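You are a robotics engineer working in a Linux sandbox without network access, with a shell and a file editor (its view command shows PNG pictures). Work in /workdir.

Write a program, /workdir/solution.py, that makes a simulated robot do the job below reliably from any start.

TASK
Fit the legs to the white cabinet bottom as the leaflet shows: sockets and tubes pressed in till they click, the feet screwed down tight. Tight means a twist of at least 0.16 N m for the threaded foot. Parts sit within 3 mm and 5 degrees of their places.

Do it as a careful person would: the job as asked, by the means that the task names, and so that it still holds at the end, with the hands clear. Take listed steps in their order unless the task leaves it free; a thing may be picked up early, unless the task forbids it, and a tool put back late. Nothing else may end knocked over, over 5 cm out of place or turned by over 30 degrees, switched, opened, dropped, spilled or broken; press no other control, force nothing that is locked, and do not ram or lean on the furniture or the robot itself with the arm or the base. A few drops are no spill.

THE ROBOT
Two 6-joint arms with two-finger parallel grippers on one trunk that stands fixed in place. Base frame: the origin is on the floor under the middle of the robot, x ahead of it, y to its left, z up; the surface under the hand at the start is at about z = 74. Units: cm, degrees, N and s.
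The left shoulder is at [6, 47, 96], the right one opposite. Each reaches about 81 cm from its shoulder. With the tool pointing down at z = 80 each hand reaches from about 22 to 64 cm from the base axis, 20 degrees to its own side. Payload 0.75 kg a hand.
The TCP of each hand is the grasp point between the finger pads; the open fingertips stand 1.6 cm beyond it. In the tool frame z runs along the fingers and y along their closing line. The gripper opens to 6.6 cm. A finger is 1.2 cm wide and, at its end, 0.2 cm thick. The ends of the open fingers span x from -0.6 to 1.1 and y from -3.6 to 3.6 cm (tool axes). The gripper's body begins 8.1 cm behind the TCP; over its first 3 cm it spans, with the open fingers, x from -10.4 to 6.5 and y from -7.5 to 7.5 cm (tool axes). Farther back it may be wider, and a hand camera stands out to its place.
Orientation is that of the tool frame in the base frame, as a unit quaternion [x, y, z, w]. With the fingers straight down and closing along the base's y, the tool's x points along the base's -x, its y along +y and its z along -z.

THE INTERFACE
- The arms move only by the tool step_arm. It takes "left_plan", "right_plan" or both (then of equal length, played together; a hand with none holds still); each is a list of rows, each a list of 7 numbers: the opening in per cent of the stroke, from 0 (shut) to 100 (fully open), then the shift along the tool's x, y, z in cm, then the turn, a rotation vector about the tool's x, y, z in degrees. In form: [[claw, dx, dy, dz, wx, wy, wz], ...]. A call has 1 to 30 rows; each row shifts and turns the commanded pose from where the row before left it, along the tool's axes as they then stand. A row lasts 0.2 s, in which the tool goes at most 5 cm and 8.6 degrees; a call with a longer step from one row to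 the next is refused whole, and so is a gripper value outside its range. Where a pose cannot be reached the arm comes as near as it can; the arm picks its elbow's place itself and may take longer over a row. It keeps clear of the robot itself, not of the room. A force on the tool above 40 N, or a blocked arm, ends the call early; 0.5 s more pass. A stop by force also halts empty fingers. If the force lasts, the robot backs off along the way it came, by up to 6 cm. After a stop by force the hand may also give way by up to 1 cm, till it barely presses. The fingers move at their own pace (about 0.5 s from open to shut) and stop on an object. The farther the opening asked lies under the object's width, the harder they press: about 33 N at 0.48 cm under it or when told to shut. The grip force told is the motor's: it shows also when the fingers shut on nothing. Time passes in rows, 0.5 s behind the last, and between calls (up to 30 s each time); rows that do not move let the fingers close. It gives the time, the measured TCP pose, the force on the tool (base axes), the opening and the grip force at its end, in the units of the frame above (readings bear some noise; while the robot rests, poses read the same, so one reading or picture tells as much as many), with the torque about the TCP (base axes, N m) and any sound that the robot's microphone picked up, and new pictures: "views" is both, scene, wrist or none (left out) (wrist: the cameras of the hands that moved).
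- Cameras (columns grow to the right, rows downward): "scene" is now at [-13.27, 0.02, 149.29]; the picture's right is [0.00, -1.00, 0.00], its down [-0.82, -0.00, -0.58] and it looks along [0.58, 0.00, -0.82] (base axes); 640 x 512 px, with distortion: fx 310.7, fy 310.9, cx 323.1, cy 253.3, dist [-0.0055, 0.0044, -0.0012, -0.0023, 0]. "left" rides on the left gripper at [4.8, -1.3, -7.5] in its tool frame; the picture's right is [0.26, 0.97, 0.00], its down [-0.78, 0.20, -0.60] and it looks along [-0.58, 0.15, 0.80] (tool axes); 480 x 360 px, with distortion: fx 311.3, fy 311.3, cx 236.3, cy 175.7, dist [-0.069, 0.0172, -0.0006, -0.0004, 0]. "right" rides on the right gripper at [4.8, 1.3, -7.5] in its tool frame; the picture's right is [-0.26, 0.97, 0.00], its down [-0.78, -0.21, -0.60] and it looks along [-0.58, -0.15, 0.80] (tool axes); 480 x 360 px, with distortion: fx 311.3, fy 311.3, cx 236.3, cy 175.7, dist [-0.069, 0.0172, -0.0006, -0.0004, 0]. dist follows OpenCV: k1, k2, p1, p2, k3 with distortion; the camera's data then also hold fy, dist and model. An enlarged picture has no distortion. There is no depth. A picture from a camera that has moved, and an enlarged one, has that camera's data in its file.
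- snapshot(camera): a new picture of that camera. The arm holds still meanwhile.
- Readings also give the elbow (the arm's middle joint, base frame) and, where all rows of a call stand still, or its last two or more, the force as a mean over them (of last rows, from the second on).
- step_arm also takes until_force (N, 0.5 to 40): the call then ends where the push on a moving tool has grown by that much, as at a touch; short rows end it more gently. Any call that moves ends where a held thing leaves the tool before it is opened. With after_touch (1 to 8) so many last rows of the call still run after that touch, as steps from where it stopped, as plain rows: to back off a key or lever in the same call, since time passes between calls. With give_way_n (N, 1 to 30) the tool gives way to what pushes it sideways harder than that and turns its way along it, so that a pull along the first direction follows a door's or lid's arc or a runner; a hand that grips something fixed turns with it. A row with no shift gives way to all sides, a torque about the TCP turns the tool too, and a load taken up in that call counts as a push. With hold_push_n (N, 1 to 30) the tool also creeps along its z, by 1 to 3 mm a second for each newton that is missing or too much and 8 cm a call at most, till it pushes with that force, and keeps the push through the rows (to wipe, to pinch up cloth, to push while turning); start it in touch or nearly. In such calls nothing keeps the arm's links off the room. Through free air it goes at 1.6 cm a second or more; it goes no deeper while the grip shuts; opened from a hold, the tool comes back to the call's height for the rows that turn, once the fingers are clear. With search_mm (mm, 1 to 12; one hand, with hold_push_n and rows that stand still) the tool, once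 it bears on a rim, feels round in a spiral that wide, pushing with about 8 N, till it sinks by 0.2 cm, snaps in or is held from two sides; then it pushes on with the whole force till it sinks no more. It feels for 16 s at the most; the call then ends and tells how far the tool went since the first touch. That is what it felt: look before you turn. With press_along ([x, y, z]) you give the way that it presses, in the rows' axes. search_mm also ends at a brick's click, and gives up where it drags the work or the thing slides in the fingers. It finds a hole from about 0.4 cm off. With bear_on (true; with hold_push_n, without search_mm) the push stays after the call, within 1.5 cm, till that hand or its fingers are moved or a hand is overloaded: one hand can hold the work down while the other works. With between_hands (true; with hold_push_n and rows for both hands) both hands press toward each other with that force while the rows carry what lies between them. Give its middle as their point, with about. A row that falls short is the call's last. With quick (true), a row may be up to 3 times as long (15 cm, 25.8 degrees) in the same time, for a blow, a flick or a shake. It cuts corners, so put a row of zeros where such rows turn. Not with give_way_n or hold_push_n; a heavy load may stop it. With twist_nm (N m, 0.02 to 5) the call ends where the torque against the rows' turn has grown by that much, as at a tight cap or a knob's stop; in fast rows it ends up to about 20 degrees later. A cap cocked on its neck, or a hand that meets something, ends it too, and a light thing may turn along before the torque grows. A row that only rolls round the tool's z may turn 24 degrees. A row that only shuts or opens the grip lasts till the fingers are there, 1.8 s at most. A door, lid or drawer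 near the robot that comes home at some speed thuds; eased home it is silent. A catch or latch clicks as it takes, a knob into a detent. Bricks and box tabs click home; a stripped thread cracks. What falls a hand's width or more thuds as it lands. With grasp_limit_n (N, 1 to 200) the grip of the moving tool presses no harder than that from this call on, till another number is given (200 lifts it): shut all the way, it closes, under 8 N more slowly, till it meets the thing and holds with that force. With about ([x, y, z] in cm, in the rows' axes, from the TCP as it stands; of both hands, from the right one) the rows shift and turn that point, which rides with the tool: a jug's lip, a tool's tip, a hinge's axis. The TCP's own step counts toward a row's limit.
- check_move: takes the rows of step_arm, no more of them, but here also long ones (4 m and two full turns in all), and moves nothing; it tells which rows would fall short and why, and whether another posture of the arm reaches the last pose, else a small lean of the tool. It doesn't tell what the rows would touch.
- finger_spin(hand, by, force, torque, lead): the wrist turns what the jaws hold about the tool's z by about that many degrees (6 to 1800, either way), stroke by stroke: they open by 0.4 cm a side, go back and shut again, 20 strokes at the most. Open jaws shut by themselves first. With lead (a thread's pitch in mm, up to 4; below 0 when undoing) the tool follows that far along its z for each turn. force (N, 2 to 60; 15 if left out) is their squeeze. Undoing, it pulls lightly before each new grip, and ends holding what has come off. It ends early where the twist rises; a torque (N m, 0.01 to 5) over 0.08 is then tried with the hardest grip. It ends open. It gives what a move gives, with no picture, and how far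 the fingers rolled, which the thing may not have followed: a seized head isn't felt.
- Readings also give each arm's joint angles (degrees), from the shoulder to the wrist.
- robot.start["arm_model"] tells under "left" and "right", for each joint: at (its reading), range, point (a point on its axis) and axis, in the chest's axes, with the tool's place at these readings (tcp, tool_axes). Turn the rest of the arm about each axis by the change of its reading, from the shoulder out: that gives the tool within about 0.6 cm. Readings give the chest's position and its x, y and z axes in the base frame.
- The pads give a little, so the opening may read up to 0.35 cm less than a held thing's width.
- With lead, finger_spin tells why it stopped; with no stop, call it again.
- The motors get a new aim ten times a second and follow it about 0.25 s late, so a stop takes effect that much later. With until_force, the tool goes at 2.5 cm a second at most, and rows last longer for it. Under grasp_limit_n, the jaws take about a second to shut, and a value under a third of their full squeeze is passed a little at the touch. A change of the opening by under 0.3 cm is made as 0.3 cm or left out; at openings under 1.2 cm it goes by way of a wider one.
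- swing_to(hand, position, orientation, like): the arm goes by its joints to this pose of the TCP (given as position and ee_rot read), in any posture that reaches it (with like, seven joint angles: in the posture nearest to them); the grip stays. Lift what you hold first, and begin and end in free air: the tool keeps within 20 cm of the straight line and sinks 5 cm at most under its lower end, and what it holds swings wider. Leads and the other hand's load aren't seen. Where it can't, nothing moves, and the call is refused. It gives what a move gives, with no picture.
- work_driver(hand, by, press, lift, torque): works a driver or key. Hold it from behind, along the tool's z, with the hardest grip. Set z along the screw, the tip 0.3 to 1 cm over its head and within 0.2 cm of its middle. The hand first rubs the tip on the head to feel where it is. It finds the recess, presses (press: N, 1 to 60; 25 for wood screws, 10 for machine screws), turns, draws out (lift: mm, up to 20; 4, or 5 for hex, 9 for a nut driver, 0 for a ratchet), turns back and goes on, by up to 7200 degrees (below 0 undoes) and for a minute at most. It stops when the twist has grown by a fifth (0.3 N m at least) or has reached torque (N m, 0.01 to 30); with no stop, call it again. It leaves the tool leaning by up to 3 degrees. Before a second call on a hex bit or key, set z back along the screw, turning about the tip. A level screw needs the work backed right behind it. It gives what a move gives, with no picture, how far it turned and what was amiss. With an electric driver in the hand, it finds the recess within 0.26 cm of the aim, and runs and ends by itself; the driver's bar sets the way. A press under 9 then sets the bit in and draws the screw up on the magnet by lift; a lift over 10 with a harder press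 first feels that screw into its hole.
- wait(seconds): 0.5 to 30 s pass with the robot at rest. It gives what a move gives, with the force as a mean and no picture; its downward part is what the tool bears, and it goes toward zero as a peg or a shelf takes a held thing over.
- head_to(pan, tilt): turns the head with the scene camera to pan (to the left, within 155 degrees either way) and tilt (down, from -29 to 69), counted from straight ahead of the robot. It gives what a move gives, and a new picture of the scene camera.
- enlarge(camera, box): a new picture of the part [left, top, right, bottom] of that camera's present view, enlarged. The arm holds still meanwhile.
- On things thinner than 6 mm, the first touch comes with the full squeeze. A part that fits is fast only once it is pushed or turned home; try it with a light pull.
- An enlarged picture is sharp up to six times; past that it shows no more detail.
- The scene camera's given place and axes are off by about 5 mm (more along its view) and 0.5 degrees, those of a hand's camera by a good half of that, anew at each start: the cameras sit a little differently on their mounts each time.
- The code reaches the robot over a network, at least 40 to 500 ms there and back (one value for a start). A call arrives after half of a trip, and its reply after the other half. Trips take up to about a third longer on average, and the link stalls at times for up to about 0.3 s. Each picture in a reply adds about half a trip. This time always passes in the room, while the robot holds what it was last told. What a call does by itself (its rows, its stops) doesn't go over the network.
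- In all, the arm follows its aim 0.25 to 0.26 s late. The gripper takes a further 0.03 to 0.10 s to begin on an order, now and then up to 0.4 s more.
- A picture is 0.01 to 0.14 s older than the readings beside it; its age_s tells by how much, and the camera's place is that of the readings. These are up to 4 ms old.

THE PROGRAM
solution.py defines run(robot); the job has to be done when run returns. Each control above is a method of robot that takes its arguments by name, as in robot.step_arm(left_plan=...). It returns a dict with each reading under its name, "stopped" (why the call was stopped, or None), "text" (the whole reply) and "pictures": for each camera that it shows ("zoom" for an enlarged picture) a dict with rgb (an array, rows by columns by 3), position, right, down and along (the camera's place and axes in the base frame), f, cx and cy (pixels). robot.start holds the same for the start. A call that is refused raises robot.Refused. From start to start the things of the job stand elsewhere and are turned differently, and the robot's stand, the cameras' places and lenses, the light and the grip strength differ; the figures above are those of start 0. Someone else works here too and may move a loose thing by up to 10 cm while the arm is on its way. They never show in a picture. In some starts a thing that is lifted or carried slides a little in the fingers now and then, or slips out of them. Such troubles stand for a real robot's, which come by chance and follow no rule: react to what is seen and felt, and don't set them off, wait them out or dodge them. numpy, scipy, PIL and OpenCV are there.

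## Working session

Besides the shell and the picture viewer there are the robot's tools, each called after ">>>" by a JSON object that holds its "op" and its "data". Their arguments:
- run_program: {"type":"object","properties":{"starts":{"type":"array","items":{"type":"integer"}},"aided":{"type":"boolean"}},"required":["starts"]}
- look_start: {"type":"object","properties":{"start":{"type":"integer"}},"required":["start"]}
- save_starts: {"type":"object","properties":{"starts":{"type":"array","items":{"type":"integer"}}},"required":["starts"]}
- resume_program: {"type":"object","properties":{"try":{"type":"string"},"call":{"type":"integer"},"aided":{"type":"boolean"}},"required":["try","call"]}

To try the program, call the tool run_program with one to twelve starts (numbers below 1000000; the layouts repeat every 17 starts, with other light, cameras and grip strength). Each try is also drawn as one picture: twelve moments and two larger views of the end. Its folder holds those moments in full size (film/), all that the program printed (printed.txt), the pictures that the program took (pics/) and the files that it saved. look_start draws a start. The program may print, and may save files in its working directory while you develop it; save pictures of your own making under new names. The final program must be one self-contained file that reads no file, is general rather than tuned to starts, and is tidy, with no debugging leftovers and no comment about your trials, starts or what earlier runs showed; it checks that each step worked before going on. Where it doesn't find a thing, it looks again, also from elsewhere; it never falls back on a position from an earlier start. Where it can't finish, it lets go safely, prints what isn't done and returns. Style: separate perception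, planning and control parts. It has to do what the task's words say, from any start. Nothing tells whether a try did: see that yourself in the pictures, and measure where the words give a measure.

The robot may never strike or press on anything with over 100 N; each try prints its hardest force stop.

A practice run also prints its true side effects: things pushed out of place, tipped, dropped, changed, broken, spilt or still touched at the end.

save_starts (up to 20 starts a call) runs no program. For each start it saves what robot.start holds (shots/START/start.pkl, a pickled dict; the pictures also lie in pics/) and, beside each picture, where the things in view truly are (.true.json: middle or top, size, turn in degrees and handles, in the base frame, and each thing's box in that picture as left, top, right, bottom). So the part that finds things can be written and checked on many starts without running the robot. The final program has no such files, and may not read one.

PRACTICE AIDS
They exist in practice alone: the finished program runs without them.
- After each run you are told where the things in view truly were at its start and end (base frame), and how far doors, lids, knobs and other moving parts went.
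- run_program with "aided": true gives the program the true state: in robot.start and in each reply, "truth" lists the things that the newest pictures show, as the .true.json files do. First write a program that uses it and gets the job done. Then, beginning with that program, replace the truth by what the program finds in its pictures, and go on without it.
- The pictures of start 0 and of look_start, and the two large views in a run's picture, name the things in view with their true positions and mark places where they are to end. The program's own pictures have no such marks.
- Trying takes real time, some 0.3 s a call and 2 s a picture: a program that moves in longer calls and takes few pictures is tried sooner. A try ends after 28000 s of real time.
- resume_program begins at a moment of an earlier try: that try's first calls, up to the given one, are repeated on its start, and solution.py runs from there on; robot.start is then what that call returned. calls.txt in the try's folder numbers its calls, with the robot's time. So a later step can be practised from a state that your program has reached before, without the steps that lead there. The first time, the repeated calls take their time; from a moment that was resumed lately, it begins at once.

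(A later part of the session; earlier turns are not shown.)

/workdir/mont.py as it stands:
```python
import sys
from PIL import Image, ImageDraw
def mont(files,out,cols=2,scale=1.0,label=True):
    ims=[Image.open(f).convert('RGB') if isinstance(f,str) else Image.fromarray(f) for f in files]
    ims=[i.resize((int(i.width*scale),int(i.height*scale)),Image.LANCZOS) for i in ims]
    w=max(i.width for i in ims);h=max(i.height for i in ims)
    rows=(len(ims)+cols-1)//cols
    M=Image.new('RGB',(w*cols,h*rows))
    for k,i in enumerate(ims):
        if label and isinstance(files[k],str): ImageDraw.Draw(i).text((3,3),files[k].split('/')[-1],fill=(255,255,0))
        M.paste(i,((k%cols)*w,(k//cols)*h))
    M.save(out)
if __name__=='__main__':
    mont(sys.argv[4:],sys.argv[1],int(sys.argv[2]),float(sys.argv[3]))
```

View /workdir/runs/025_start29/film.png

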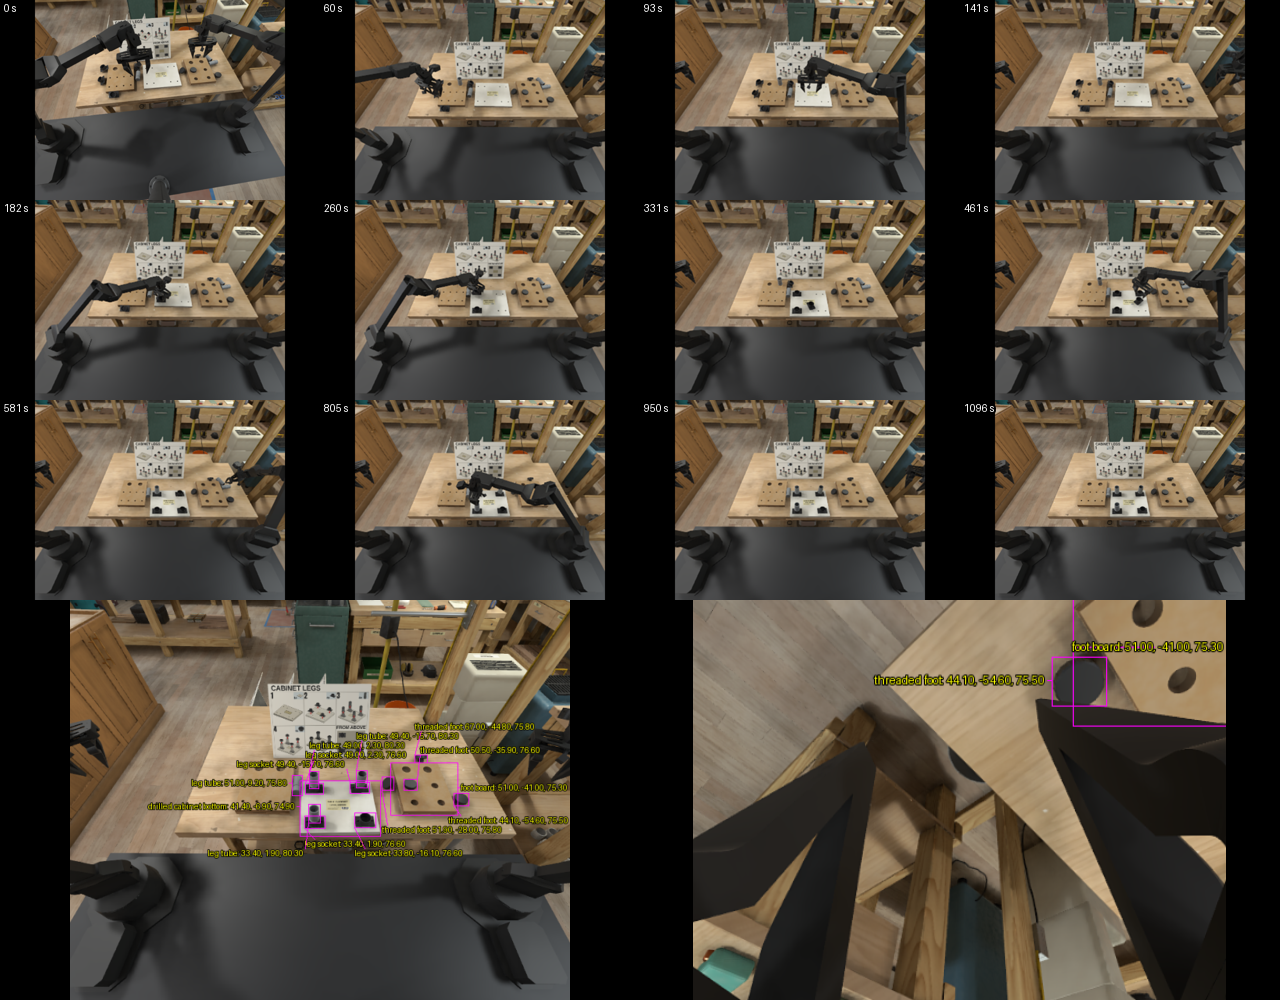

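```bash
cd /workdir && cat dev.py; grep -n "tube at\|##\|goal\|slide\|rolled\|pick cost" runs/025_start29/dev.txt | head -60
```

```text
import glob,json,pickle,os,sys,time
for _f in sorted(glob.glob('/workdir/src/[0-9]*.py')): exec(compile(open(_f).read(),_f,'exec'))
from mont import mont
def say(*a): print(*a)
def trace(*a,**k): pass
np.set_printoptions(precision=2,suppress=True,linewidth=200)
def load(f):
    raw=json.load(open(f.replace('.png','.json'))); raw['rgb']=cv2.imread(f)[...,::-1]
    return Picture.of(raw)
def draw(pic,sights,x,scale=1,gamma=1.0):
    im=np.ascontiguousarray(cv2.resize((255*(pic.rgb/255)**gamma).astype(np.uint8),None,fx=scale,fy=scale,interpolation=cv2.INTER_CUBIC))
    for s in sights:
        _,px,_=s.samples(x); sup=s.support(x)
        for p,w in zip(px,sup):
            cv2.circle(im,tuple(np.round(((p+.5)*scale-.5)*16).astype(int)),int(10*scale**.5),(0,255,0) if w>.4 else (255,0,0),-1,cv2.LINE_AA,4)
    return im
def toolpose(r,h): return pose(Rotation.from_quat(r[h+'_ee_rot']).as_matrix(),r[h+'_position'])
def q6(r,h): return np.array(r[h+'_joint angles'])[[0,1,3,4,5,6]]
def pics_of(run):
    """log entries with their picture files attached"""
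    L=pickle.load(open(run+'/log.pkl','rb'))
    files={c:sorted(glob.glob(f'{run}/pics/*_{c}.png'),key=lambda f:int(os.path.basename(f).split('_')[0])) for c in ('left','right','scene','zoom')}
    for name,kw,r in L:
        for c,p in (r.get('pictures') or {}).items():
            p['file']=files[c].pop(0) if files[c] else None
    return L
def qfine(K,r,h,told=None,mount=None):
    q=q6(r,h).astype(float); T=toolpose(r,h); w=np.r_[[1/.006]*3,[1/.04]*3]
    if told is not None: T=pose((told@inverse(mount))[:3,:3],T[:3,3]); w[3:]=1/.01
    J=K.jacobian(q).copy(); J[:3]*=np.pi/180
    A=np.vstack([J*w[:,None],np.eye(6)/.03]); b=np.r_[offset(K.tool(q),T)*w,np.zeros(6)]
    return q+np.linalg.lstsq(A,b,rcond=None)[0]
def calibs():
    D=pickle.load(open('/workdir/cal1.pkl','rb')); out={}
    for run,(st,rows) in D.items():
        for h in ('left','right'):
            K=Kinematics(st['arm_model'][h],np.array([0,0,96.]))
            rr=[r for r in rows if r['h']==h and r['score']>.55]
            Ms=[inverse(toolpose(r['r'],h))@r['told'] for r in rr]
            M=pose(Rotation.from_matrix([m[:3,:3] for m in Ms]).mean().as_matrix(),np.mean([m[:3,3] for m in Ms],0))
            C=Calibration(K,M); qs=[qfine(K,r['r'],h,r['told'],M) for r in rr]
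            W=[np.linalg.cholesky(np.linalg.inv(np.linalg.inv(r['info'])+np.diag([.02]*3+[.04]*3)**2)).T for r in rr]
            res=lambda x:np.concatenate([w@offset(C.camera(q,x),r['true']) for w,q,r in zip(W,qs,rr)]+[x/C.DOUBT])
            C.x=least_squares(res,C.x,loss='soft_l1').x; out[int(run.split('start')[1]),h]=C
    return out
def all_truth(d):
    n=int(d.split('start')[1]); out={}
    for f in glob.glob(f'/workdir/shots/{n%17}/pics/*.true.json'):
        for t in json.load(open(f))['things']: out[t['name'],tuple(t['centre'])]=t
    for t in pickle.load(open(d+'/log.pkl','rb'))[0][2].get('truth',[]): out[t['name'],tuple(t['centre'])]=t
    return list(out.values())
def mosaic(d): return overhead([load(f) for f in sorted(glob.glob(d+'/pics/*zoom.png'))[:4]])
RUNS=[glob.glob(f'/workdir/runs/01[6789]_start{n}')[0] for n in range(17,51)]
def tiles_of(d): return [load(f) for f in sorted(glob.glob(d+'/pics/*zoom.png'))[:4]]
def first_look(d):
    tiles=tiles_of(d)
    for it in range(2):
        O=Overview(tiles); P=O.panel(); B=O.boards(); e=camera_error(O.picture,[P]+B)
        for t in tiles: t.camera=nudge(t.camera,e)
    O=Overview(tiles); return O,O.panel(),O.boards(),tiles
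class FakeRobot:
    def __init__(s,d):
        s.start=pickle.load(open(d+'/log.pkl','rb'))[0][2]
        for c,p in s.start['pictures'].items(): p['rgb']=np.zeros((8,8,3),np.uint8)
def offline(d):
    f=d+'/world.pkl'
    if not os.path.exists(f):
        O,P,B,tiles=first_look(d); tab=O.table([P]+B); lf=O.leaflet(P); parts=PartFinder(O,[P]+B,lf,tab).find()
        pickle.dump((tab.edges,[l.shape.corners for l in lf],P.pose,[b.pose for b in B],[(KINDS.index(p.kind),p.pose) for p in parts]),open(f,'wb'))
    e,lf,P,B,parts=pickle.load(open(f,'rb'))
    W=World(Table(e),[Thing(Shape([Block(l)]),np.eye(4)) for l in lf],Thing(PANEL,P),[Thing(BOARD,b) for b in B],P,P,[part(KINDS[k],T) for k,T in parts])
    r=FakeRobot(d); return W,[Arm(r,h) for h in ('left','right')]
KN={k.name:k for k in KINDS}
def thing_of(n,T):
    if isinstance(n,np.ndarray): return Thing(Shape([Block(n)]),T)
    if n in KN: return part(KN[n],T)
    return Thing(BOARD if n=='board' else PANEL,T)
class Run:
    def __init__(s,d):
        d=str(d)
        if not d.startswith('runs'): a,b=d.split(':'); d=f'runs/{int(a):03d}_start{b}'
        s.d=d; s.L=pics_of(d); s.T=pickle.load(open(d+'/trace.pkl','rb'))
    def pic(s,t):
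        p=load(list(s.L[t['n']][2]['pictures'].values())[0]['file']); p.camera=t['camera']; return p
    def get(s,n,label=None): return [t for t in s.T if t['n']==n and t['camera'] is not None and label in(None,t['label'])]
    def show(s,n,scale=1,gamma=.6,label=None):
        ts=s.get(n,label); p=s.pic(ts[0]); S=[]
        for t in ts:
            th=[thing_of(*a) for a in t['things']]
            S+=[sight_of(p,a,lambda x:x,[thing_of(*b) for b in t['screens']]+[b for b in th[1:] if b is not a],7) for a in th]
        return draw(p,S,np.zeros(6),scale,gamma)
    def truth(s,n): return s.L[n][2].get('truth',[])
def aims_of(R):
    """per call: (index, hand, q before, q after, aim before, aim after, rows)"""
    st=R.L[0][2]; K={h:Kinematics(st['arm_model'][h],np.array(st['chest position'])) for h in ('left','right')}
    T={}; q={}; out=[]
    for i,(name,kw,r) in enumerate(R.L):
        for h in K:
            if h+'_position' not in r: continue
            qn=qfine(K[h],r,h)
            if name=='swing_to' and kw['hand']==h: T[h]=pose(Rotation.from_quat(kw['orientation']).as_matrix(),kw['position'])
            elif name=='step_arm' and h+'_plan' in kw and T.get(h) is not None:
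                a0=K[h].joints(T[h])
                for row in kw[h+'_plan']: T[h]=T[h]@pose(spin(row[4:]),row[1:4])
                if r['stopped'] or any('out of reach' in k for k in r): T[h]=None
                else: out.append((i,h,q[h],qn,a0,K[h].joints(T[h]),len(kw[h+'_plan'])))
            q[h]=qn
    return out
25:  58    158    pick cost 1.0 lean 20 roll [0. 0. 0.] opening 6.0
47:  82    194 ## socket 1 is fast
48:  82    194    goal [-9.  0.  0.  0.  0.  0.]
49:  83    198    slide [ 0.51  0.41 -0.26  0.63  0.2   1.08] F [ 10.4 -14.7  -6.8]
51:  85    200    goal [-1.   1.5  0.  -0.  -0.  -8. ]
52:  86    202    slide [-0.11 -0.12 -0.   -0.07  0.3   0.47] F [  6.8 -15.6  -5.5]
59: 100    235    pick cost 3.2 lean 17 roll [0. 0. 0.] opening 6.0
79: 123    271 ## socket 2 is fast
85: 134    297    pick cost 7.6 lean 17 roll [0. 0. 0.] opening 6.0
94: 156    346    pick cost 0.0 lean 0 roll [0. 0. 0.] opening 6.0
122: 183    384 ## socket 3 is fast
128: 195    415    pick cost 20.4 lean 42 roll [0. 0. 0.] opening 6.0
137: 216    462    pick cost 0.0 lean 0 roll [0. 0. 0.] opening 6.0
160: 239    494 ## socket 4 is fast
164: 248    506 tube at [59.99 16.54 78.9 ] tilt 0 to (9.0, -7.8) by left cost 1.7
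166: 251    525    pick cost 1.8 lean 19 roll [0. 0. 0.] opening 5.2
184: 270    553 ## tube 1 is fast
188: 279    566 tube at [ 65.04 -52.9   75.91] tilt 93 to (-9.0, -7.8) by right cost 15.5
190: 282    584    pick cost 15.3 lean 32 roll [ 0.83 -1.82 -0.  ] opening 5.2
192: 287    593    rolled [ 0.85 -2.01  0.02  0.11  0.18  0.1 ] wanted [ 0.83 -1.82 -0.  ]
194: 291    599    pick cost 13.2 lean 32 roll [ 0. -0. -0.] opening 5.2
201: 311    633 tube at [ 41.95 -13.73  79.8 ] tilt 0 to (-9.0, -7.8) by right cost 0.0
203: 313    650    pick cost 0.0 lean 0 roll [0. 0. 0.] opening 5.2
223: 336    682 ## tube 2 is fast
227: 345    694 tube at [ 58.42 -55.27  75.9 ] tilt 93 to (9.0, 7.8) by right cost 17.3
229: 347    711    pick cost 17.7 lean 35 roll [-0. -0.  0.] opening 4.2
236: 368    749 tube at [ 42.05 -13.9   79.8 ] tilt 0 to (9.0, 7.8) by right cost 0.0
238: 370    765    pick cost 0.0 lean 0 roll [0. 0. 0.] opening 5.2
261: 395    800 ## tube 3 is fast
265: 404    813 tube at [51.33  9.19 75.9 ] tilt 93 to (-9.0, 7.8) by left cost inf
266: 404    813 ## no tube can be brought to its place
268: 407    813 tube at [51.33  9.18 75.9 ] tilt 93 to (-9.0, 7.8) by left cost inf
269: 407    813 ## no tube can be brought to its place
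271: 410    813 tube at [51.34  9.19 75.89] tilt 93 to (-9.0, 7.8) by left cost inf
272: 410    813 ## no tube can be brought to its place
278: 426    899 tube at [51.24  9.19 75.91] tilt 89 to (-9.0, 7.8) by left cost inf
279: 426    899 ## no tube can be brought to its place
281: 429    899 tube at [51.23  9.19 75.91] tilt 89 to (-9.0, 7.8) by left cost inf
282: 429    899 ## no tube can be brought to its place
284: 432    899 tube at [51.23  9.18 75.91] tilt 89 to (-9.0, 7.8) by left cost inf
285: 432    899 ## no tube can be brought to its place
291: 448    986 tube at [51.33  9.19 75.89] tilt 93 to (-9.0, 7.8) by left cost inf
292: 448    986 ## no tube can be brought to its place
294: 451    986 tube at [51.33  9.18 75.89] tilt 93 to (-9.0, 7.8) by left cost inf
295: 451    986 ## no tube can be brought to its place
297: 454    986 tube at [51.33  9.18 75.89] tilt 93 to (-9.0, 7.8) by left cost inf
298: 454    986 ## no tube can be brought to its place
304: 470   1077 tube at [51.24  9.19 75.92] tilt 89 to (-9.0, 7.8) by left cost inf
305: 470   1077 ## no tube can be brought to its place
307: 473   1077 tube at [51.23  9.18 75.92] tilt 89 to (-9.0, 7.8) by left cost inf
308: 473   1077 ## no tube can be brought to its place
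309: 473   1077 ## too many setbacks
310: 473   1077 ## real 2163 sim 1076.8
```

```bash
cd /workdir && sed -n 40,58p runs/025_start29/dev.txt; cat tt.py; python3 tt.py 25:29 75 100 bottom tube; grep -h -A1 "  slide \[" runs/02[45]_*/dev.txt | grep panel | head -70
```

```text
  76    186    panel 0.89 moved [ 0.    0.03  0.04 -0.03 -0.03  0.05]
  77    188    press 6 [ 0.08 -0.07  2.8 ] F [  6.6 -10.7  12.1]
  78    189    press 12 [ 0.1  -0.02  2.76] F [ 4.3 -3.5 16.1]
  79    190    press 17 [0.12 0.02 2.77] F [-2.8  9.1 17.2]
  80    192    press 21 [0.13 0.04 2.81] F [ 8.6 -9.1 21.9]
  81    193    ! snap None
  81    193    press 25 [0.02 0.12 2.5 ] F [ 19. -23.  25.]
  82    194 ## socket 1 is fast
  82    194    goal [-9.  0.  0.  0.  0.  0.]
  83    198    slide [ 0.51  0.41 -0.26  0.63  0.2   1.08] F [ 10.4 -14.7  -6.8]
  85    200    panel 0.82 moved [-0.06  0.08 -0.03  0.01  0.13  7.17]
  85    200    goal [-1.   1.5  0.  -0.  -0.  -8. ]
  86    202    slide [-0.11 -0.12 -0.   -0.07  0.3   0.47] F [  6.8 -15.6  -5.5]
  88    204    panel 0.82 moved [ 0.02 -0.02  0.02 -0.05 -0.04  1.27]
  92    211    panel 0.82 moved [-0.01  0.   -0.02  0.06  0.01 -0.02]
  92    211    height 0.75 miss [-0.    0.   -0.01] tilt 0.3 upright True
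  97    217    slab 1.83 moved [ 0.01  0.03  0.1   0.01 -0.16 -0.09]
  97    217 socket at [35.94 25.35 75.92] tilt 31 to (9.0, -7.8) by left cost 3.2
 100    235    part 0.73 at [35.98 25.34 75.81] tilt 31 off [ 0.05 -0.01 -0.11]
from dev import *
R=Run(sys.argv[1]); a,b=int(sys.argv[2]),int(sys.argv[3]); names=sys.argv[4:]
last={}
for i in range(a,b+1):
    n,kw,r=R.L[i]
    if not r.get('pictures'): continue
    out=[]
    for t in r.get('truth',[]):
        if any(k in t['name'] for k in names):
            key=(t['name'],tuple(t['centre']),t.get('yaw'),t.get('tilt'))
            if key not in last: out.append(f"{t['name'][-12:]} {t['centre']} yaw {t.get('yaw')} tilt {t.get('tilt')}")
            last[key]=1
    if out: print(i,r.get('time'),'; '.join(out))
76 186.5 binet bottom [50.0, -10.1, 74.9] yaw -91.0 tilt 0; leg tube [50.9, 7.9, 75.8] yaw -6.0 tilt 92; leg tube [57.9, -55.3, 75.8] yaw -177.0 tilt 92; leg tube [59.5, 16.4, 78.9] yaw -90.0 tilt 0; leg tube [64.4, -52.9, 75.8] yaw -155.0 tilt 92
85 199.9 binet bottom [42.6, -8.5, 74.9] yaw -83.0 tilt 0; leg tube [50.9, 8.6, 75.8] yaw 82.0 tilt 92
88 204.3 binet bottom [41.7, -6.8, 74.9] yaw -89.0 tilt 0; leg tube [51.1, 9.1, 75.8] yaw 82.0 tilt 92
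  89    196    panel 0.86 moved [-0.01 -0.21 -0.03  0.02  0.04  7.17]
  90    192    panel 0.83 moved [ 0.13  0.14  0.01  0.09 -0.05  2.78]
  87    202    panel 0.75 moved [-0.03  0.05 -0.02 -0.05  0.02 -8.64]
  85    189    panel 0.83 moved [-0.02 -0.11  0.04 -0.03 -0.02  7.84]
  84    186    panel 0.82 moved [-0.07 -0.17  0.04  0.13  0.02  4.79]
  88    206    panel 0.81 moved [-0.05 -0.04 -0.06 -0.1  -0.19  4.36]
  86    198    panel 0.81 moved [ 0.16 -0.05 -0.02 -0.02  0.12  7.04]
  88    163    panel 0.84 moved [-0.05  0.01  0.    0.04  0.08  0.46]
  90    181    panel 0.69 moved [-0.01 -0.16  0.04  0.02  0.41  6.87]
  93    185    panel 0.81 moved [-0.01 -0.12  0.   -0.01 -0.27  3.85]
  96    188    panel 0.80 moved [-0.01 -0.04 -0.01 -0.01 -0.    2.23]
 584   1000    panel 0.77 moved [-0.02 -0.01 -0.    0.12  0.15 -0.59]
 587   1004    panel 0.78 moved [ 0.02  0.01  0.02  0.14 -0.12 -0.6 ]
 590   1008    panel 0.76 moved [ 0.01 -0.03 -0.01  0.06 -0.11 -0.6 ]
 593   1011    panel 0.77 moved [-0.01 -0.06 -0.   -0.07  0.03 -0.14]
 795   1464    panel 0.77 moved [ 0.07 -0.   -0.01  0.    0.    0.93]
 798   1467    panel 0.77 moved [ 0.02  0.03 -0.    0.13  0.04  0.62]
 801   1470    panel 0.76 moved [ 0.    0.01  0.    0.01 -0.02  0.7 ]
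 804   1473    panel 0.77 moved [ 0.   -0.    0.   -0.08 -0.03  1.03]
  96    181    panel 0.86 moved [-0.01 -0.15  0.04 -0.02 -0.13  5.62]
  99    185    panel 0.83 moved [-0.01 -0.04  0.01  0.01  0.01  3.05]
 786   1463    panel 0.81 moved [-0.03 -0.04  0.05  0.    0.07 -0.1 ]
  86    207    panel 0.76 moved [-0.58  0.77  0.03  0.11 -0.02 -1.36]
  84    200    panel 0.79 moved [-0.14  0.15  0.05 -0.11  0.03 -8.62]
  87    204    panel 0.79 moved [-0.05  0.05 -0.   -0.09  0.05 -3.62]
  90    208    panel 0.80 moved [ 0.01 -0.02  0.02  0.    0.03 -0.68]
 354    758    panel 0.77 moved [ 0.   -0.29  0.07  0.01 -0.09 -3.06]
 793   1782    panel 0.65 moved [ 0.02  0.15  0.02 -0.14  0.22  8.24]
 796   1788    panel 0.66 moved [0.03 0.17 0.   0.03 0.03 6.4 ]
 799   1794    panel 0.68 moved [ 0.01  0.14  0.04  0.03 -0.05  4.94]
 802   1798    panel 0.71 moved [ 0.01  0.12 -0.03 -0.02  0.01  3.94]
  85    200    panel 0.82 moved [-0.06  0.08 -0.03  0.01  0.13  7.17]
  88    204    panel 0.82 moved [ 0.02 -0.02  0.02 -0.05 -0.04  1.27]
  83    156    panel 0.85 moved [ 0.01 -0.03  0.    0.06 -0.21  3.09]
 688   1223    panel 0.70 moved [-0.    0.06  0.03  0.06 -0.07  2.79]
 691   1227    panel 0.73 moved [ 0.02  0.02  0.   -0.07  0.06  2.78]
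 694   1230    panel 0.73 moved [ 0.    0.02 -0.01  0.02  0.02  2.77]
 697   1233    panel 0.72 moved [-0.    0.02  0.   -0.04  0.    2.62]
  83    166    panel 0.81 moved [-0.03  0.08  0.17  0.32  0.11  0.08]
  86    170    panel 0.83 moved [-0.03  0.02  0.63  0.87  0.83 -0.15]
 673   1106    panel 0.71 moved [ 0.01  0.05 -0.   -0.16  0.11 -0.35]
 962   1744    panel 0.70 moved [-0.   -0.04  0.04 -0.13 -0.02  0.14]
 965   1747    panel 0.70 moved [ 0.02  0.    0.01 -0.02  0.12  0.12]
 968   1750    panel 0.70 moved [ 0.01  0.01 -0.    0.   -0.02  0.15]
 971   1753    panel 0.70 moved [ 0.02  0.02 -0.02  0.04  0.03  0.16]
  81    170    panel 0.79 moved [ 0.21  0.08  0.04  0.04 -0.03  6.77]
 739   1455    panel 0.78 moved [ 0.06  0.04  0.03  0.01 -0.03  1.84]
```

```bash
cd /workdir && grep -n " at \[\|##\|goal\|slide\|rolled\|pick cost\|!" runs/025_start23/dev.txt | grep -v "snap" | head -70
```

```text
23:  54    144 socket at [44.04 39.08 75.91] tilt 31 to (9.0, -7.8) by left cost 2.4
24:  57    157    part 0.73 at [44.14 39.11 75.86] tilt 31 off [ 0.09  0.03 -0.05]
25:  57    157    pick cost 2.5 lean 27 roll [0. 0. 0.] opening 6.0
48:  83    202 ## socket 1 is fast
49:  83    202    goal [-5.  -1.5  0.  -0.   0.   8. ]
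50:  84    205    slide [ 1.11  0.76  0.02  0.28 -0.62  1.75] F [10.8 -8.4 -5.6]
56:  96    225 socket at [60.38 12.72 75.91] tilt 31 to (-9.0, -7.8) by left cost 17.1
57:  99    243    part 0.72 at [60.39 12.75 75.83] tilt 32 off [ 0.01  0.03 -0.07]
58:  99    243    pick cost 17.4 lean 38 roll [0. 0. 0.] opening 6.0
65: 119    277 socket at [50.04 -4.05 77.76] tilt 0 to (-9.0, -7.8) by right cost 7.2
66: 122    294    part 0.72 at [50.09 -4.08 77.63] tilt 0 off [ 0.05 -0.03 -0.13]
67: 122    294    pick cost 7.2 lean 30 roll [0. 0. 0.] opening 6.0
69: 126    302    ! thud, thud None
92: 157    361 ## socket 2 is fast
101: 180    421 socket at [58.24 42.32 76.3 ] tilt 96 to (-9.0, 7.8) by left cost 15.5
102: 182    437    part 0.74 at [58.24 42.31 76.3 ] tilt 95 off [-0.01 -0.01 -0.  ]
103: 182    437    pick cost 15.3 lean 50 roll [0. 0. 0.] opening 6.0
110: 201    474 socket at [42.12  1.85 75.96] tilt 0 to (-9.0, 7.8) by right cost 0.8
111: 203    484    part 0.74 at [42.14  1.88 75.92] tilt 0 off [ 0.03  0.03 -0.04]
112: 203    484    pick cost 0.8 lean 10 roll [0. 0. 0.] opening 6.0
149: 240    542 ## socket 3 is fast
153: 249    555 socket at [67.45 11.79 75.91] tilt 31 to (9.0, 7.8) by left cost 15.5
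154: 252    567    part 0.78 at [67.5  11.82 75.85] tilt 31 off [ 0.05  0.03 -0.05]
155: 252    567    pick cost 26.2 lean 46 roll [0. 0. 0.] opening 6.0
156: 256    579    part 0.75 at [67.52 11.75 75.88] tilt 31 off [ 0.02 -0.06  0.03]
157: 256    579    pick cost 18.8 lean 46 roll [0. 0. 0.] opening 6.0
164: 275    613 socket at [42.1   2.03 75.96] tilt 1 to (9.0, 7.8) by right cost 0.8
165: 277    627    part 0.74 at [42.12  2.05 75.91] tilt 0 off [ 0.01  0.01 -0.04]
166: 277    627    pick cost 0.8 lean 10 roll [0. 0. 0.] opening 6.0
195: 307    674 ## socket 4 is fast
199: 316    686 tube at [ 65.07 -42.91  78.9 ] tilt 1 to (-9.0, -7.8) by right cost 1.9
200: 319    701    part 0.59 at [ 65.06 -42.94  78.85] tilt 0 off [-0.01 -0.03 -0.05]
201: 319    701    pick cost 1.9 lean 20 roll [0. 0. 0.] opening 5.2
221: 341    738 ## tube 1 is fast
225: 351    754 tube at [64.25 21.9  78.9 ] tilt 1 to (-9.0, 7.8) by left cost 8.0
226: 354    770    part 0.58 at [64.35 21.44 78.81] tilt 7 off [ 0.1  -0.46 -0.09]
227: 354    770    pick cost 8.4 lean 23 roll [0. 0. 0.] opening 5.2
234: 374    807 tube at [42.12  1.89 78.01] tilt 0 to (-9.0, 7.8) by right cost 0.5
235: 376    821    part 0.61 at [42.12  1.94 77.89] tilt 0 off [-0.    0.06 -0.12]
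236: 376    821    pick cost 0.5 lean 10 roll [0. 0. 0.] opening 5.2
255: 399    860 ## tube 2 is fast
259: 408    872 tube at [46.   13.61 75.88] tilt 92 to (9.0, -7.8) by left cost 26.5
260: 411    886    part 0.64 at [45.99 13.63 75.88] tilt 92 off [-0.01  0.01 -0.  ]
261: 411    886    pick cost 26.4 lean 2 roll [ 0.22 -1.23  0.  ] opening 4.2
263: 416    895    rolled [ 0.23 -1.47  0.1  -0.12 -0.34  0.08] wanted [ 0.22 -1.23  0.  ]
264: 420    901    part 0.64 at [46.23 12.32 75.81] tilt 92 off [ 0.02 -0.07 -0.08]
265: 420    901    pick cost 23.6 lean 2 roll [ 0. -0.  0.] opening 4.2
272: 437    935 tube at [43.88  4.03 75.94] tilt 93 to (9.0, -7.8) by right cost 12.2
273: 439    945    part 0.70 at [44.06  4.05 75.68] tilt 92 off [ 0.18  0.02 -0.25]
274: 439    945    pick cost 12.1 lean 32 roll [-0.  0.  0.] opening 5.2
281: 459    982 tube at [ 42.11 -15.67  79.81] tilt 0 to (9.0, -7.8) by right cost 0.0
282: 461    994    part 0.61 at [ 42.14 -15.66  79.68] tilt 0 off [ 0.02  0.01 -0.13]
283: 461    994    pick cost 0.0 lean 0 roll [0. 0. 0.] opening 5.2
305: 484   1030 ## tube 3 is fast
311: 496   1060    part 0.40 at [ 39.36 -23.8   81.38] tilt 90 off [ 0.74 -0.26 -1.09]
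312: 530   1162 ## no loose tube is seen
316: 539   1186    part 0.39 at [ 38.89 -23.68  82.14] tilt 2 off [ 0.25 -0.14 -0.36]
317: 572   1286 ## no loose tube is seen
321: 581   1311    part 0.37 at [ 39.62 -23.79  81.5 ] tilt 92 off [ 0.99 -0.23 -1.  ]
322: 614   1411 ## no loose tube is seen
330: 636   1471    part 0.42 at [ 39.32 -23.9   81.1 ] tilt 92 off [ 0.7  -0.33 -1.38]
331: 669   1569 ## no loose tube is seen
338: 686   1620    part 0.39 at [ 38.89 -23.72  81.77] tilt 1 off [ 0.27 -0.18 -0.73]
339: 686   1620 ## the tube is not in its place
341: 692   1633 ## not done: 1 x tube, 4 x foot
342: 692   1633 ## real 2773 sim 1632.9
```

View /workdir/runs/025_start23/film.png

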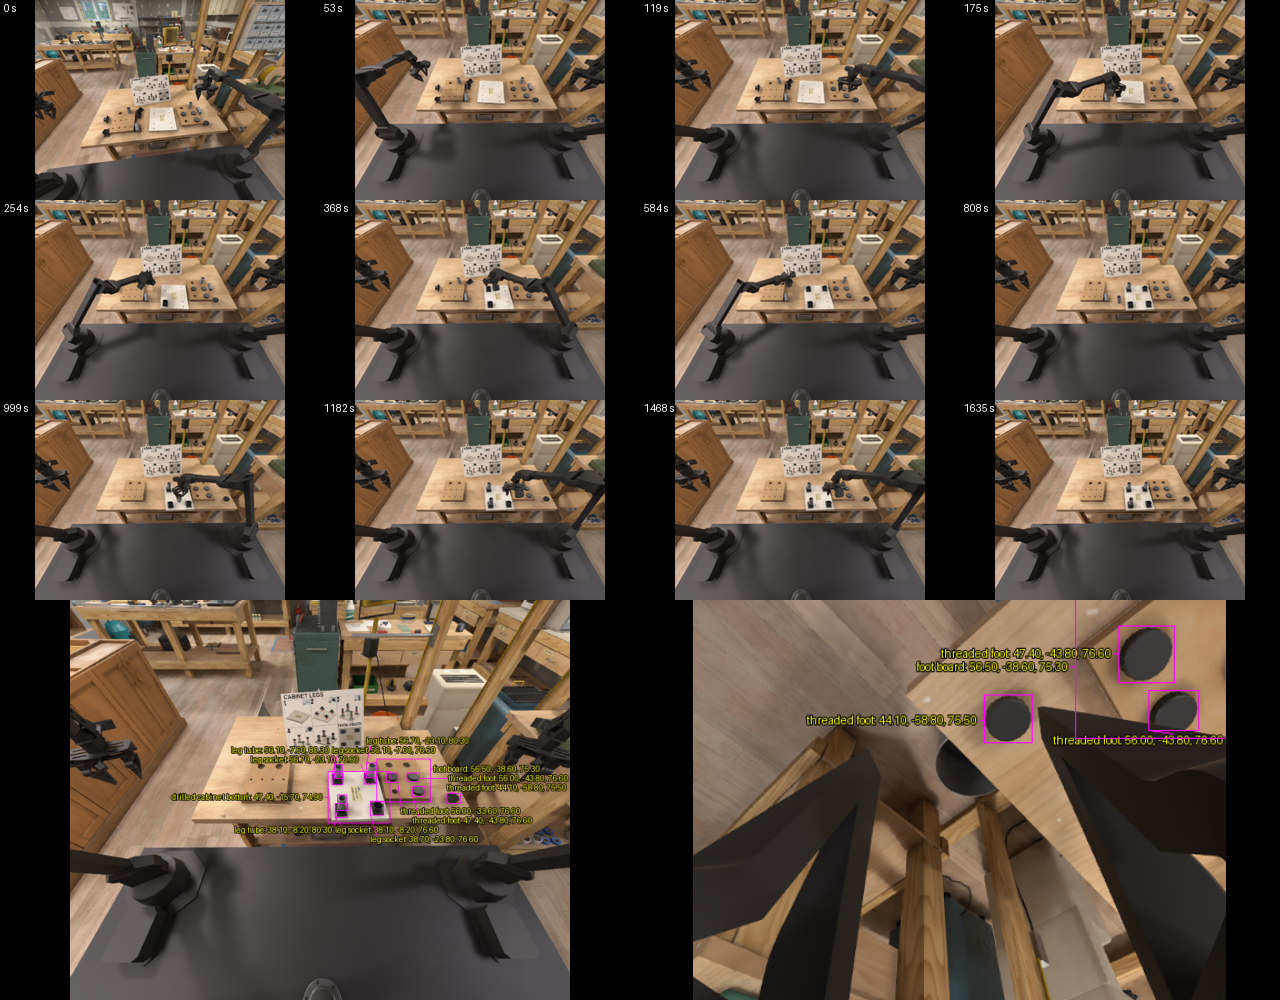

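```bash
cd /workdir && sed -n 48,100p runs/025_start23/dev.txt; python3 tt.py 25:23 80 180 bottom tube board foot; cat tr.py
```

```text
  83    202 ## socket 1 is fast
  83    202    goal [-5.  -1.5  0.  -0.   0.   8. ]
  84    205    slide [ 1.11  0.76  0.02  0.28 -0.62  1.75] F [10.8 -8.4 -5.6]
  86    207    panel 0.76 moved [-0.58  0.77  0.03  0.11 -0.02 -1.36]
  90    215    panel 0.77 moved [ 0.05  0.07  0.01  0.09  0.   -0.13]
  90    215    height 0.70 miss [0.01 0.   0.01] tilt 0.2 upright True
  96    225    slab 1.86 moved [ 0.06 -0.04  0.03 -0.14 -0.02  0.03]
  96    225    slab 1.44 moved [-0.03 -0.23  0.    0.    0.   -0.64]
  96    225 socket at [60.38 12.72 75.91] tilt 31 to (-9.0, -7.8) by left cost 17.1
  99    243    part 0.72 at [60.39 12.75 75.83] tilt 32 off [ 0.01  0.03 -0.07]
  99    243    pick cost 17.4 lean 38 roll [0. 0. 0.] opening 6.0
 101    247    at grasp [-0.04 -0.04  0.02 -0.32 -0.01 -0.14] F [-13.4  11.1   3.9]
 104    252    held 0.75 gap 4.08 moved [-0.09 -0.01 -0.07  0.38  0.13  0.51]
 104    252    place [50. -4. 77.] cost 15.5
 108    259    held 0.74 gap 4.08 moved [-0.    0.    0.01 -0.11  0.03 -0.07]
 110    262    put [ 0.01 -0.02 -0.02 -0.42  0.07  0.16] F [-6.7 11.9  6.3]
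 119    277    slab 1.76 moved [ 0.  0.  0.  0.  0. -0.]
 119    277 socket at [50.04 -4.05 77.76] tilt 0 to (-9.0, -7.8) by right cost 7.2
 122    294    part 0.72 at [50.09 -4.08 77.63] tilt 0 off [ 0.05 -0.03 -0.13]
 122    294    pick cost 7.2 lean 30 roll [0. 0. 0.] opening 6.0
 124    298    at grasp [-0.1   0.16  0.05 -0.16 -0.02  0.05] F [-9.  -8.6  3.3]
 126    302    ! thud, thud None
 127    303    held 0.71 gap 4.08 moved [ 0.01  0.03 -0.21  0.29 -2.88 -1.7 ]
 129    306    held 0.72 gap 4.08 moved [ 0.   -0.   -0.    0.06  0.03  0.09]
 129    306    panel 0.18 moved [-1.29 -0.03 -0.04  0.    0.01 -0.48]
 133    312    slab 1.83 moved [-0.69 -3.44  0.    0.    0.    4.16]
 135    321    held 0.72 gap 4.08 moved [ 0.   -0.   -0.01  0.05 -0.01  0.03]
 135    321    panel 0.82 moved [ 0.01 -0.05  0.02  0.   -0.01  0.13]
 135    321    place (-9.0, -7.8) cost 7.3
 137    324    held 0.72 gap 4.08 moved [-0.    0.    0.   -0.05 -0.03 -0.  ]
 137    324    panel 0.84 moved [ 0.01  0.02  0.    0.    0.   -0.11]
 138    325      down [ 0.02 -0.15  1.87] bias [-0.01  0.09  0.05]
 139    326      down [0.06 0.01 1.51] bias [-0.05  0.09  0.05]
 140    328      down [-0.11  0.03  1.24] bias [0.01 0.07 0.1 ]
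 140    328    near [-0.11  0.03  1.24]
 141    329    probe [0.11 0.08 0.64] F [-8.2 -5.9  3.4]
 142    330    in [0.08 0.08 0.1 ] F [-9.2 -6.7  3. ]
 143    331    panel 0.84 moved [ 0.09  0.06  0.03  0.    0.   -0.05]
 151    352    panel 0.70 moved [ 0.08  0.01 -0.05  0.06 -0.01  0.06]
 151    352    height 0.65 miss [ 0.01 -0.01  0.16] tilt 2.2 upright True
 153    355    at grasp [ 0.05 -0.    0.09  0.15 -0.04  0.09] F [-13.5 -12.3   1.8]
 155    358    press 6 [-0.3  -0.07  2.66] F [-2.8 -2.7  9.5]
 156    360    ! snap None
 156    360    press 12 [-0.34 -0.1   2.56] F [-3.1 -4.8 12.6]
 157    361 ## socket 2 is fast
 161    368    panel 0.71 moved [-0.32 -0.03 -0.07  0.08  0.16  0.36]
 161    368    height 0.68 miss [-0.    0.   -0.01] tilt 0.1 upright True
 167    378    slab 1.81 moved [ 0.01  0.03  0.07 -0.14 -0.15 -0.06]
 167    378    slab 1.47 moved [ 0.51 -2.41  0.    0.    0.    0.08]
 169    402    panel 0.75 moved [ 0.   -0.06 -0.02  0.06  0.04 -0.18]
 169    402    height 0.69 miss [-0.  0. -0.] tilt 0.0 upright True
 171    405    at grasp [ 0.01 -0.1  -0.02  0.05 -0.1  -0.16] F [1.9 2.6 3.5]
 180    421    slab 1.80 moved [ 0.02  0.03  0.04 -0.06 -0.04  0.35]
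86 207.1 binet bottom [48.5, -12.0, 74.9] yaw -2.0 tilt 0; leg tube [46.2, 13.3, 75.9] yaw -70.0 tilt 92; leg tube [59.8, -48.9, 75.8] yaw -9.0 tilt 92; leg tube [64.5, 21.5, 78.9] yaw -90.0 tilt 0; leg tube [64.5, -40.8, 78.9] yaw -91.0 tilt 0; hreaded foot [55.5, -31.1, 76.6] yaw -90.0 tilt 0; hreaded foot [55.4, -41.3, 76.6] yaw -90.0 tilt 0; hreaded foot [43.0, -48.6, 75.5] yaw 65.0 tilt 0; hreaded foot [47.0, -41.2, 76.6] yaw -90.0 tilt 0; socket board [56.0, 26.0, 75.3] yaw -90.0 tilt 0; foot board [56.0, -36.2, 75.3] yaw -91.0 tilt 0
90 214.9 binet bottom [48.5, -12.0, 74.9] yaw -3.0 tilt 0
127 302.6 binet bottom [47.8, -15.4, 74.9] yaw 2.0 tilt 0; leg tube [38.7, -59.2, 1.9] yaw 78.0 tilt 92; leg tube [65.0, -43.3, 78.9] yaw -92.0 tilt 0; hreaded foot [56.0, -33.6, 76.6] yaw -92.0 tilt 0; hreaded foot [56.0, -43.8, 76.6] yaw -94.0 tilt 0; hreaded foot [44.1, -58.8, 75.5] yaw 49.0 tilt 0; hreaded foot [47.4, -43.8, 76.6] yaw -90.0 tilt 0; foot board [56.5, -38.6, 75.3] yaw -91.0 tilt 0
129 306.0 leg tube [50.1, -33.7, 1.9] yaw 179.0 tilt 92
143 331.3 binet bottom [47.9, -15.3, 74.9] yaw 2.0 tilt 0
161 367.7 binet bottom [47.7, -15.5, 74.9] yaw 2.0 tilt 0
from dev import *
R=Run(sys.argv[1]); a,b=int(sys.argv[2]),int(sys.argv[3]); name=sys.argv[4] if len(sys.argv)>4 else 'foot'
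for i in range(a,b+1):
    n,kw,r=R.L[i]
    h='left' if 'left_plan' in kw else 'right' if 'right_plan' in kw else kw.get('hand')
    rows=kw.get(f'{h}_plan',[])
    s=f"{i} {r.get('time')} {n} {h} rows {len(rows)} claw {rows[0][0] if rows else 0:.0f} { {k:v for k,v in kw.items() if 'plan' not in k and k in('grasp_limit_n','twist_nm')} }"
    if h and 'refused' not in r: s+=f" p {r[h+'_position']} q6 {r[h+'_joint angles'][6]} gap {r[h+'_finger_gap']} gf {r[h+'_finger_force']} F {r[h+'_force']} M {r[h+'_wrist_torque']}"
    print(s, r.get('heard') or '', (r.get('stopped') or '')[:50])
    t=[(t['centre'],t.get('turn')) for t in r.get('truth',[]) if name in t['name'] and 'board' not in t['name']]
    if t and r.get('pictures'): print('      ',t)
```

```bash
cd /workdir && python3 tr.py 25:23 119 130 bottom; python3 tt.py 25:23 0 126 bottom board | cut -c1-300; grep -n "calls" runs/025_start23/calls.txt | head -2; sed -n 120,130p runs/025_start23/calls.txt | cut -c1-250
```

```text
119 None enlarge None rows 0 claw 0 {}  
       [([48.5, -12.0, 74.9], None)]
120 290.8 step_arm right rows 22 claw 100 {} p [48.97, -6.93, 83.37] q6 126.5 gap 6.59 gf 0.0 F [-9.3, -7.5, 2.2] M [-0.13, 0.19, 0.12]  
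121 292.5 step_arm right rows 3 claw 91 {} p [49.02, -6.87, 83.33] q6 126.6 gap 6.0 gf 0.0 F [-8.7, -6.8, 1.8] M [-0.17, 0.18, 0.11]  
122 293.6 step_arm right rows 1 claw 91 {} p [49.04, -6.84, 83.34] q6 126.6 gap 6.0 gf 0.1 F [-9.0, -7.1, 2.3] M [-0.12, 0.16, 0.09]  
       [([48.5, -12.0, 74.9], None)]
123 296.1 step_arm right rows 2 claw 91 {} p [49.28, -6.03, 81.64] q6 126.7 gap 6.0 gf 0.1 F [-8.9, -8.5, 2.7] M [-0.15, 0.21, 0.08]  
124 298.0 step_arm right rows 5 claw 91 {} p [49.49, -4.31, 78.68] q6 127.4 gap 6.0 gf 0.0 F [-9.0, -8.6, 3.3] M [-0.1, 0.21, 0.13]  
125 299.8 step_arm right rows 3 claw 0 {'grasp_limit_n': 200} p [49.64, -4.2, 78.71] q6 127.3 gap 4.08 gf 33.6 F [-1.2, -1.6, 2.8] M [-0.12, 0.14, 0.11]  
126 301.5 step_arm right rows 4 claw 0 {} p [49.71, -4.24, 82.28] q6 130.0 gap 4.08 gf 32.5 F [-1.5, -1.1, -5.6] M [0.17, -0.17, -0.09] thud, thud 
127 302.6 step_arm right rows 1 claw 0 {} p [49.73, -4.22, 82.35] q6 130.0 gap 4.08 gf 32.6 F [0.1, 0.0, -5.9] M [0.15, -0.17, -0.05]  
       [([47.8, -15.4, 74.9], None)]
128 304.8 step_arm right rows 5 claw 0 {} p [55.04, -1.97, 81.15] q6 155.8 gap 4.08 gf 32.6 F [-12.2, -9.8, 1.9] M [-0.17, 0.21, 0.05]  
129 306.0 step_arm right rows 1 claw 0 {} p [55.14, -1.89, 81.16] q6 155.8 gap 4.08 gf 32.9 F [-10.8, -10.1, 3.0] M [-0.22, 0.14, 0.08]  
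       [([47.8, -15.4, 74.9], None)]
130 311.5 step_arm right rows 20 claw 0 {} p [38.44, -38.58, 96.93] q6 155.8 gap 4.08 gf 32.3 F [8.2, 2.5, -1.0] M [0.18, -0.19, 0.03]  
0 0.0 binet bottom [54.4, -9.8, 74.9] yaw -4.0 tilt 0; foot board [56.0, -36.0, 75.3] yaw -90.0 tilt 0
10 38.0 socket board [56.0, 26.0, 75.3] yaw -90.0 tilt 0
76 191.8 binet bottom [53.4, -11.9, 74.9] yaw -11.0 tilt 0; foot board [56.0, -36.2, 75.3] yaw -91.0 tilt 0
86 207.1 binet bottom [48.5, -12.0, 74.9] yaw -2.0 tilt 0
90 214.9 binet bottom [48.5, -12.0, 74.9] yaw -3.0 tilt 0
120 290.8 s step_arm
121 292.5 s step_arm
122 293.6 s step_arm
123 296.1 s step_arm
124 298.0 s step_arm
125 299.8 s step_arm
126 301.5 s step_arm
127 302.6 s step_arm
128 304.8 s step_arm
129 306.0 s step_arm
130 311.5 s step_arm
```

```bash
cd /workdir && sed -n 20,48p runs/025_start23/dev.txt; python3 tr.py 25:23 60 77 bottom; cat jumps.py
```

```text
  49    137    view 0.74 n 512 miss [-0.01 -0.04  0.01 -0.03 -0.01  0.05]
  54    144    slab 1.81 moved [ 0. -0.  0.  0.  0. -0.]
  54    144 right cal [-0.99  0.11 -0.52  4.21  0.4  -0.96 -0.02 -0.29 -0.    0.18  0.08  0.28  0.22 -0.14 -0.03 -0.01 -0.02]
  54    144 socket at [44.04 39.08 75.91] tilt 31 to (9.0, -7.8) by left cost 2.4
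  57    157    part 0.73 at [44.14 39.11 75.86] tilt 31 off [ 0.09  0.03 -0.05]
  57    157    pick cost 2.5 lean 27 roll [0. 0. 0.] opening 6.0
  59    162    at grasp [ 0.18 -0.02  0.15  0.14 -0.2  -0.02] F [2.9 1.2 4. ]
  62    167    held 0.72 gap 4.08 moved [ 0.1   0.    0.02  0.25  0.47 -0.19]
  67    179    held 0.70 gap 4.08 moved [-0.   -0.    0.01  0.08 -0.01  0.01]
  67    179    panel 0.86 moved [-0.07  0.02  0.    0.    0.    0.01]
  67    179    place (9.0, -7.8) cost 1.9
  69    182    held 0.70 gap 4.08 moved [ 0.   -0.   -0.    0.01  0.01  0.02]
  69    182    panel 0.86 moved [ 0.03  0.02 -0.    0.   -0.    0.03]
  70    183      down [-0.14  0.16  1.63] bias [ 0.08 -0.1   0.15]
  71    185      down [ 0.15 -0.11  1.64] bias [-0.01 -0.03  0.05]
  72    186      down [ 0.02 -0.1   1.49] bias [-0.02  0.03  0.05]
  73    187      down [-0.07  0.1   1.17] bias [ 0.02 -0.03  0.13]
  73    187    near [-0.07  0.1   1.17]
  74    189    probe [-0.39 -0.61  0.74] F [ 0.2 -3.6  3.7]
  75    191    in [-0.41 -0.82  0.38] F [ 5.1 -8.7  7.3]
  76    192    panel 0.85 moved [-0.09 -1.15 -0.05 -0.06  0.04 -6.52]
  77    194    press 6 [-0.73  0.72  2.35] F [ 15.8 -20.    9.7]
  78    195    press 12 [-0.85  0.82  2.35] F [ 4.1 -4.7 11.7]
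  79    196    press 17 [-0.96  0.93  2.36] F [-4.3  5.2 15.5]
  80    198    press 21 [-0.95  0.93  2.32] F [ 16.5 -19.7  22. ]
  81    199    press 25 [-0.96  0.95  2.31] F [ 16.7 -21.   24.4]
  82    200    ! snap None
  82    200    press 28 [-1.02  1.03  2.24] F [-1.2 -0.1 24.6]
  83    202 ## socket 1 is fast
60 163.7 step_arm left rows 3 claw 0 {'grasp_limit_n': 200} p [44.66, 39.42, 77.28] q6 -47.5 gap 4.08 gf 32.6 F [4.0, 1.8, 7.0] M [-0.09, 0.27, -0.16]  
61 165.5 step_arm left rows 4 claw 0 {} p [44.45, 39.45, 80.44] q6 -44.5 gap 4.08 gf 32.7 F [-1.2, -1.4, -7.1] M [0.08, -0.23, 0.11]  
62 166.6 step_arm left rows 1 claw 0 {} p [44.48, 39.46, 80.49] q6 -44.5 gap 4.08 gf 33.0 F [-0.8, -1.5, -6.3] M [0.06, -0.24, 0.12]  
       [([54.4, -9.8, 74.9], None)]
63 168.2 step_arm left rows 2 claw 0 {} p [44.47, 39.48, 84.64] q6 -41.2 gap 4.08 gf 32.5 F [-2.2, -1.0, -7.6] M [0.0, -0.25, 0.1]  
64 175.2 step_arm left rows 30 claw 0 {} p [44.33, 2.53, 84.82] q6 -145.8 gap 4.08 gf 32.5 F [-11.0, 15.1, -0.5] M [-0.05, 0.06, 0.02]  
65 176.5 step_arm left rows 2 claw 0 {} p [42.73, -0.26, 84.89] q6 -153.3 gap 4.08 gf 33.0 F [-12.3, 16.1, -0.9] M [-0.05, 0.04, 0.05]  
66 177.8 step_arm left rows 2 claw 0 {} p [42.71, -0.51, 82.11] q6 -153.0 gap 4.08 gf 32.4 F [0.9, -1.3, 3.4] M [0.18, 0.19, 0.02]  
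67 178.9 step_arm left rows 1 claw 0 {} p [42.68, -0.52, 81.94] q6 -153.0 gap 4.08 gf 33.0 F [1.5, -1.2, 2.3] M [0.16, 0.18, 0.02]  
       [([54.4, -9.8, 74.9], None)]
68 180.6 step_arm left rows 2 claw 0 {} p [45.62, -1.16, 80.94] q6 -155.4 gap 4.08 gf 32.5 F [-14.8, 17.4, 0.7] M [-0.12, -0.23, 0.02]  
69 181.7 step_arm left rows 1 claw 0 {} p [45.66, -1.2, 80.91] q6 -155.4 gap 4.08 gf 33.1 F [-14.7, 17.5, -0.1] M [-0.16, -0.19, 0.01]  
       [([54.4, -9.8, 74.9], None)]
70 183.3 step_arm left rows 2 claw 0 {} p [45.56, -1.1, 79.96] q6 -155.0 gap 4.08 gf 32.9 F [-4.9, 6.6, 2.6] M [0.14, 0.22, 0.01]  
71 184.6 step_arm left rows 1 claw 0 {} p [45.84, -1.35, 79.96] q6 -155.6 gap 4.08 gf 32.9 F [-10.1, 13.7, 1.4] M [0.11, 0.07, -0.02]  
72 186.2 step_arm left rows 3 claw 0 {} p [45.71, -1.34, 79.81] q6 -155.0 gap 4.08 gf 32.9 F [17.9, -21.3, -3.8] M [0.18, 0.2, -0.01]  
73 187.3 step_arm left rows 1 claw 0 {} p [45.6, -1.16, 79.49] q6 -155.1 gap 4.08 gf 32.6 F [16.3, -21.8, -4.3] M [0.15, 0.23, 0.05]  
74 189.3 step_arm left rows 4 claw 0 {} p [45.29, -1.83, 79.06] q6 -155.4 gap 4.12 gf 33.0 F [0.2, -3.6, 3.7] M [0.08, 0.14, -0.06]  
75 190.7 step_arm left rows 2 claw 0 {} p [45.26, -2.03, 78.7] q6 -155.6 gap 4.1 gf 31.6 F [5.1, -8.7, 7.3] M [0.23, 0.17, -0.23]  
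76 191.8 step_arm left rows 1 claw 0 {} p [45.27, -2.04, 78.67] q6 -155.6 gap 4.08 gf 30.6 F [-8.8, 9.3, 5.6] M [-0.17, -0.15, -0.08]  
       [([53.4, -11.9, 74.9], None)]
77 193.6 step_arm left rows 2 claw 0 {} p [45.17, -1.92, 78.17] q6 -155.7 gap 4.07 gf 30.8 F [15.8, -20.0, 9.7] M [0.34, 0.03, 0.01]  
import pickle,glob,sys,numpy as np
for d in sorted(sum([glob.glob(f'runs/{p}*') for p in sys.argv[1:]],[])):
    try: L=pickle.load(open(d+'/log.pkl','rb'))
    except Exception as e: continue
    last={}
    print('==',d)
    for i,(n,kw,r) in enumerate(L):
        if not r.get('pictures'): continue
        for t in r.get('truth',[]):
            if 'board' in t['name'] or 'bottom' in t['name'] or 'leaflet' in t['name']:
                c=np.array(t['centre'])
                if t['name'] in last and np.linalg.norm(c-last[t['name']][1])>1.5:
                    print('  ',t['name'],last[t['name']][0],'->',i,r.get('time'),last[t['name']][1],c,last[t['name']][2],t['yaw'],t['tilt'])
                last[t['name']]=(i,c,t['yaw'])
```

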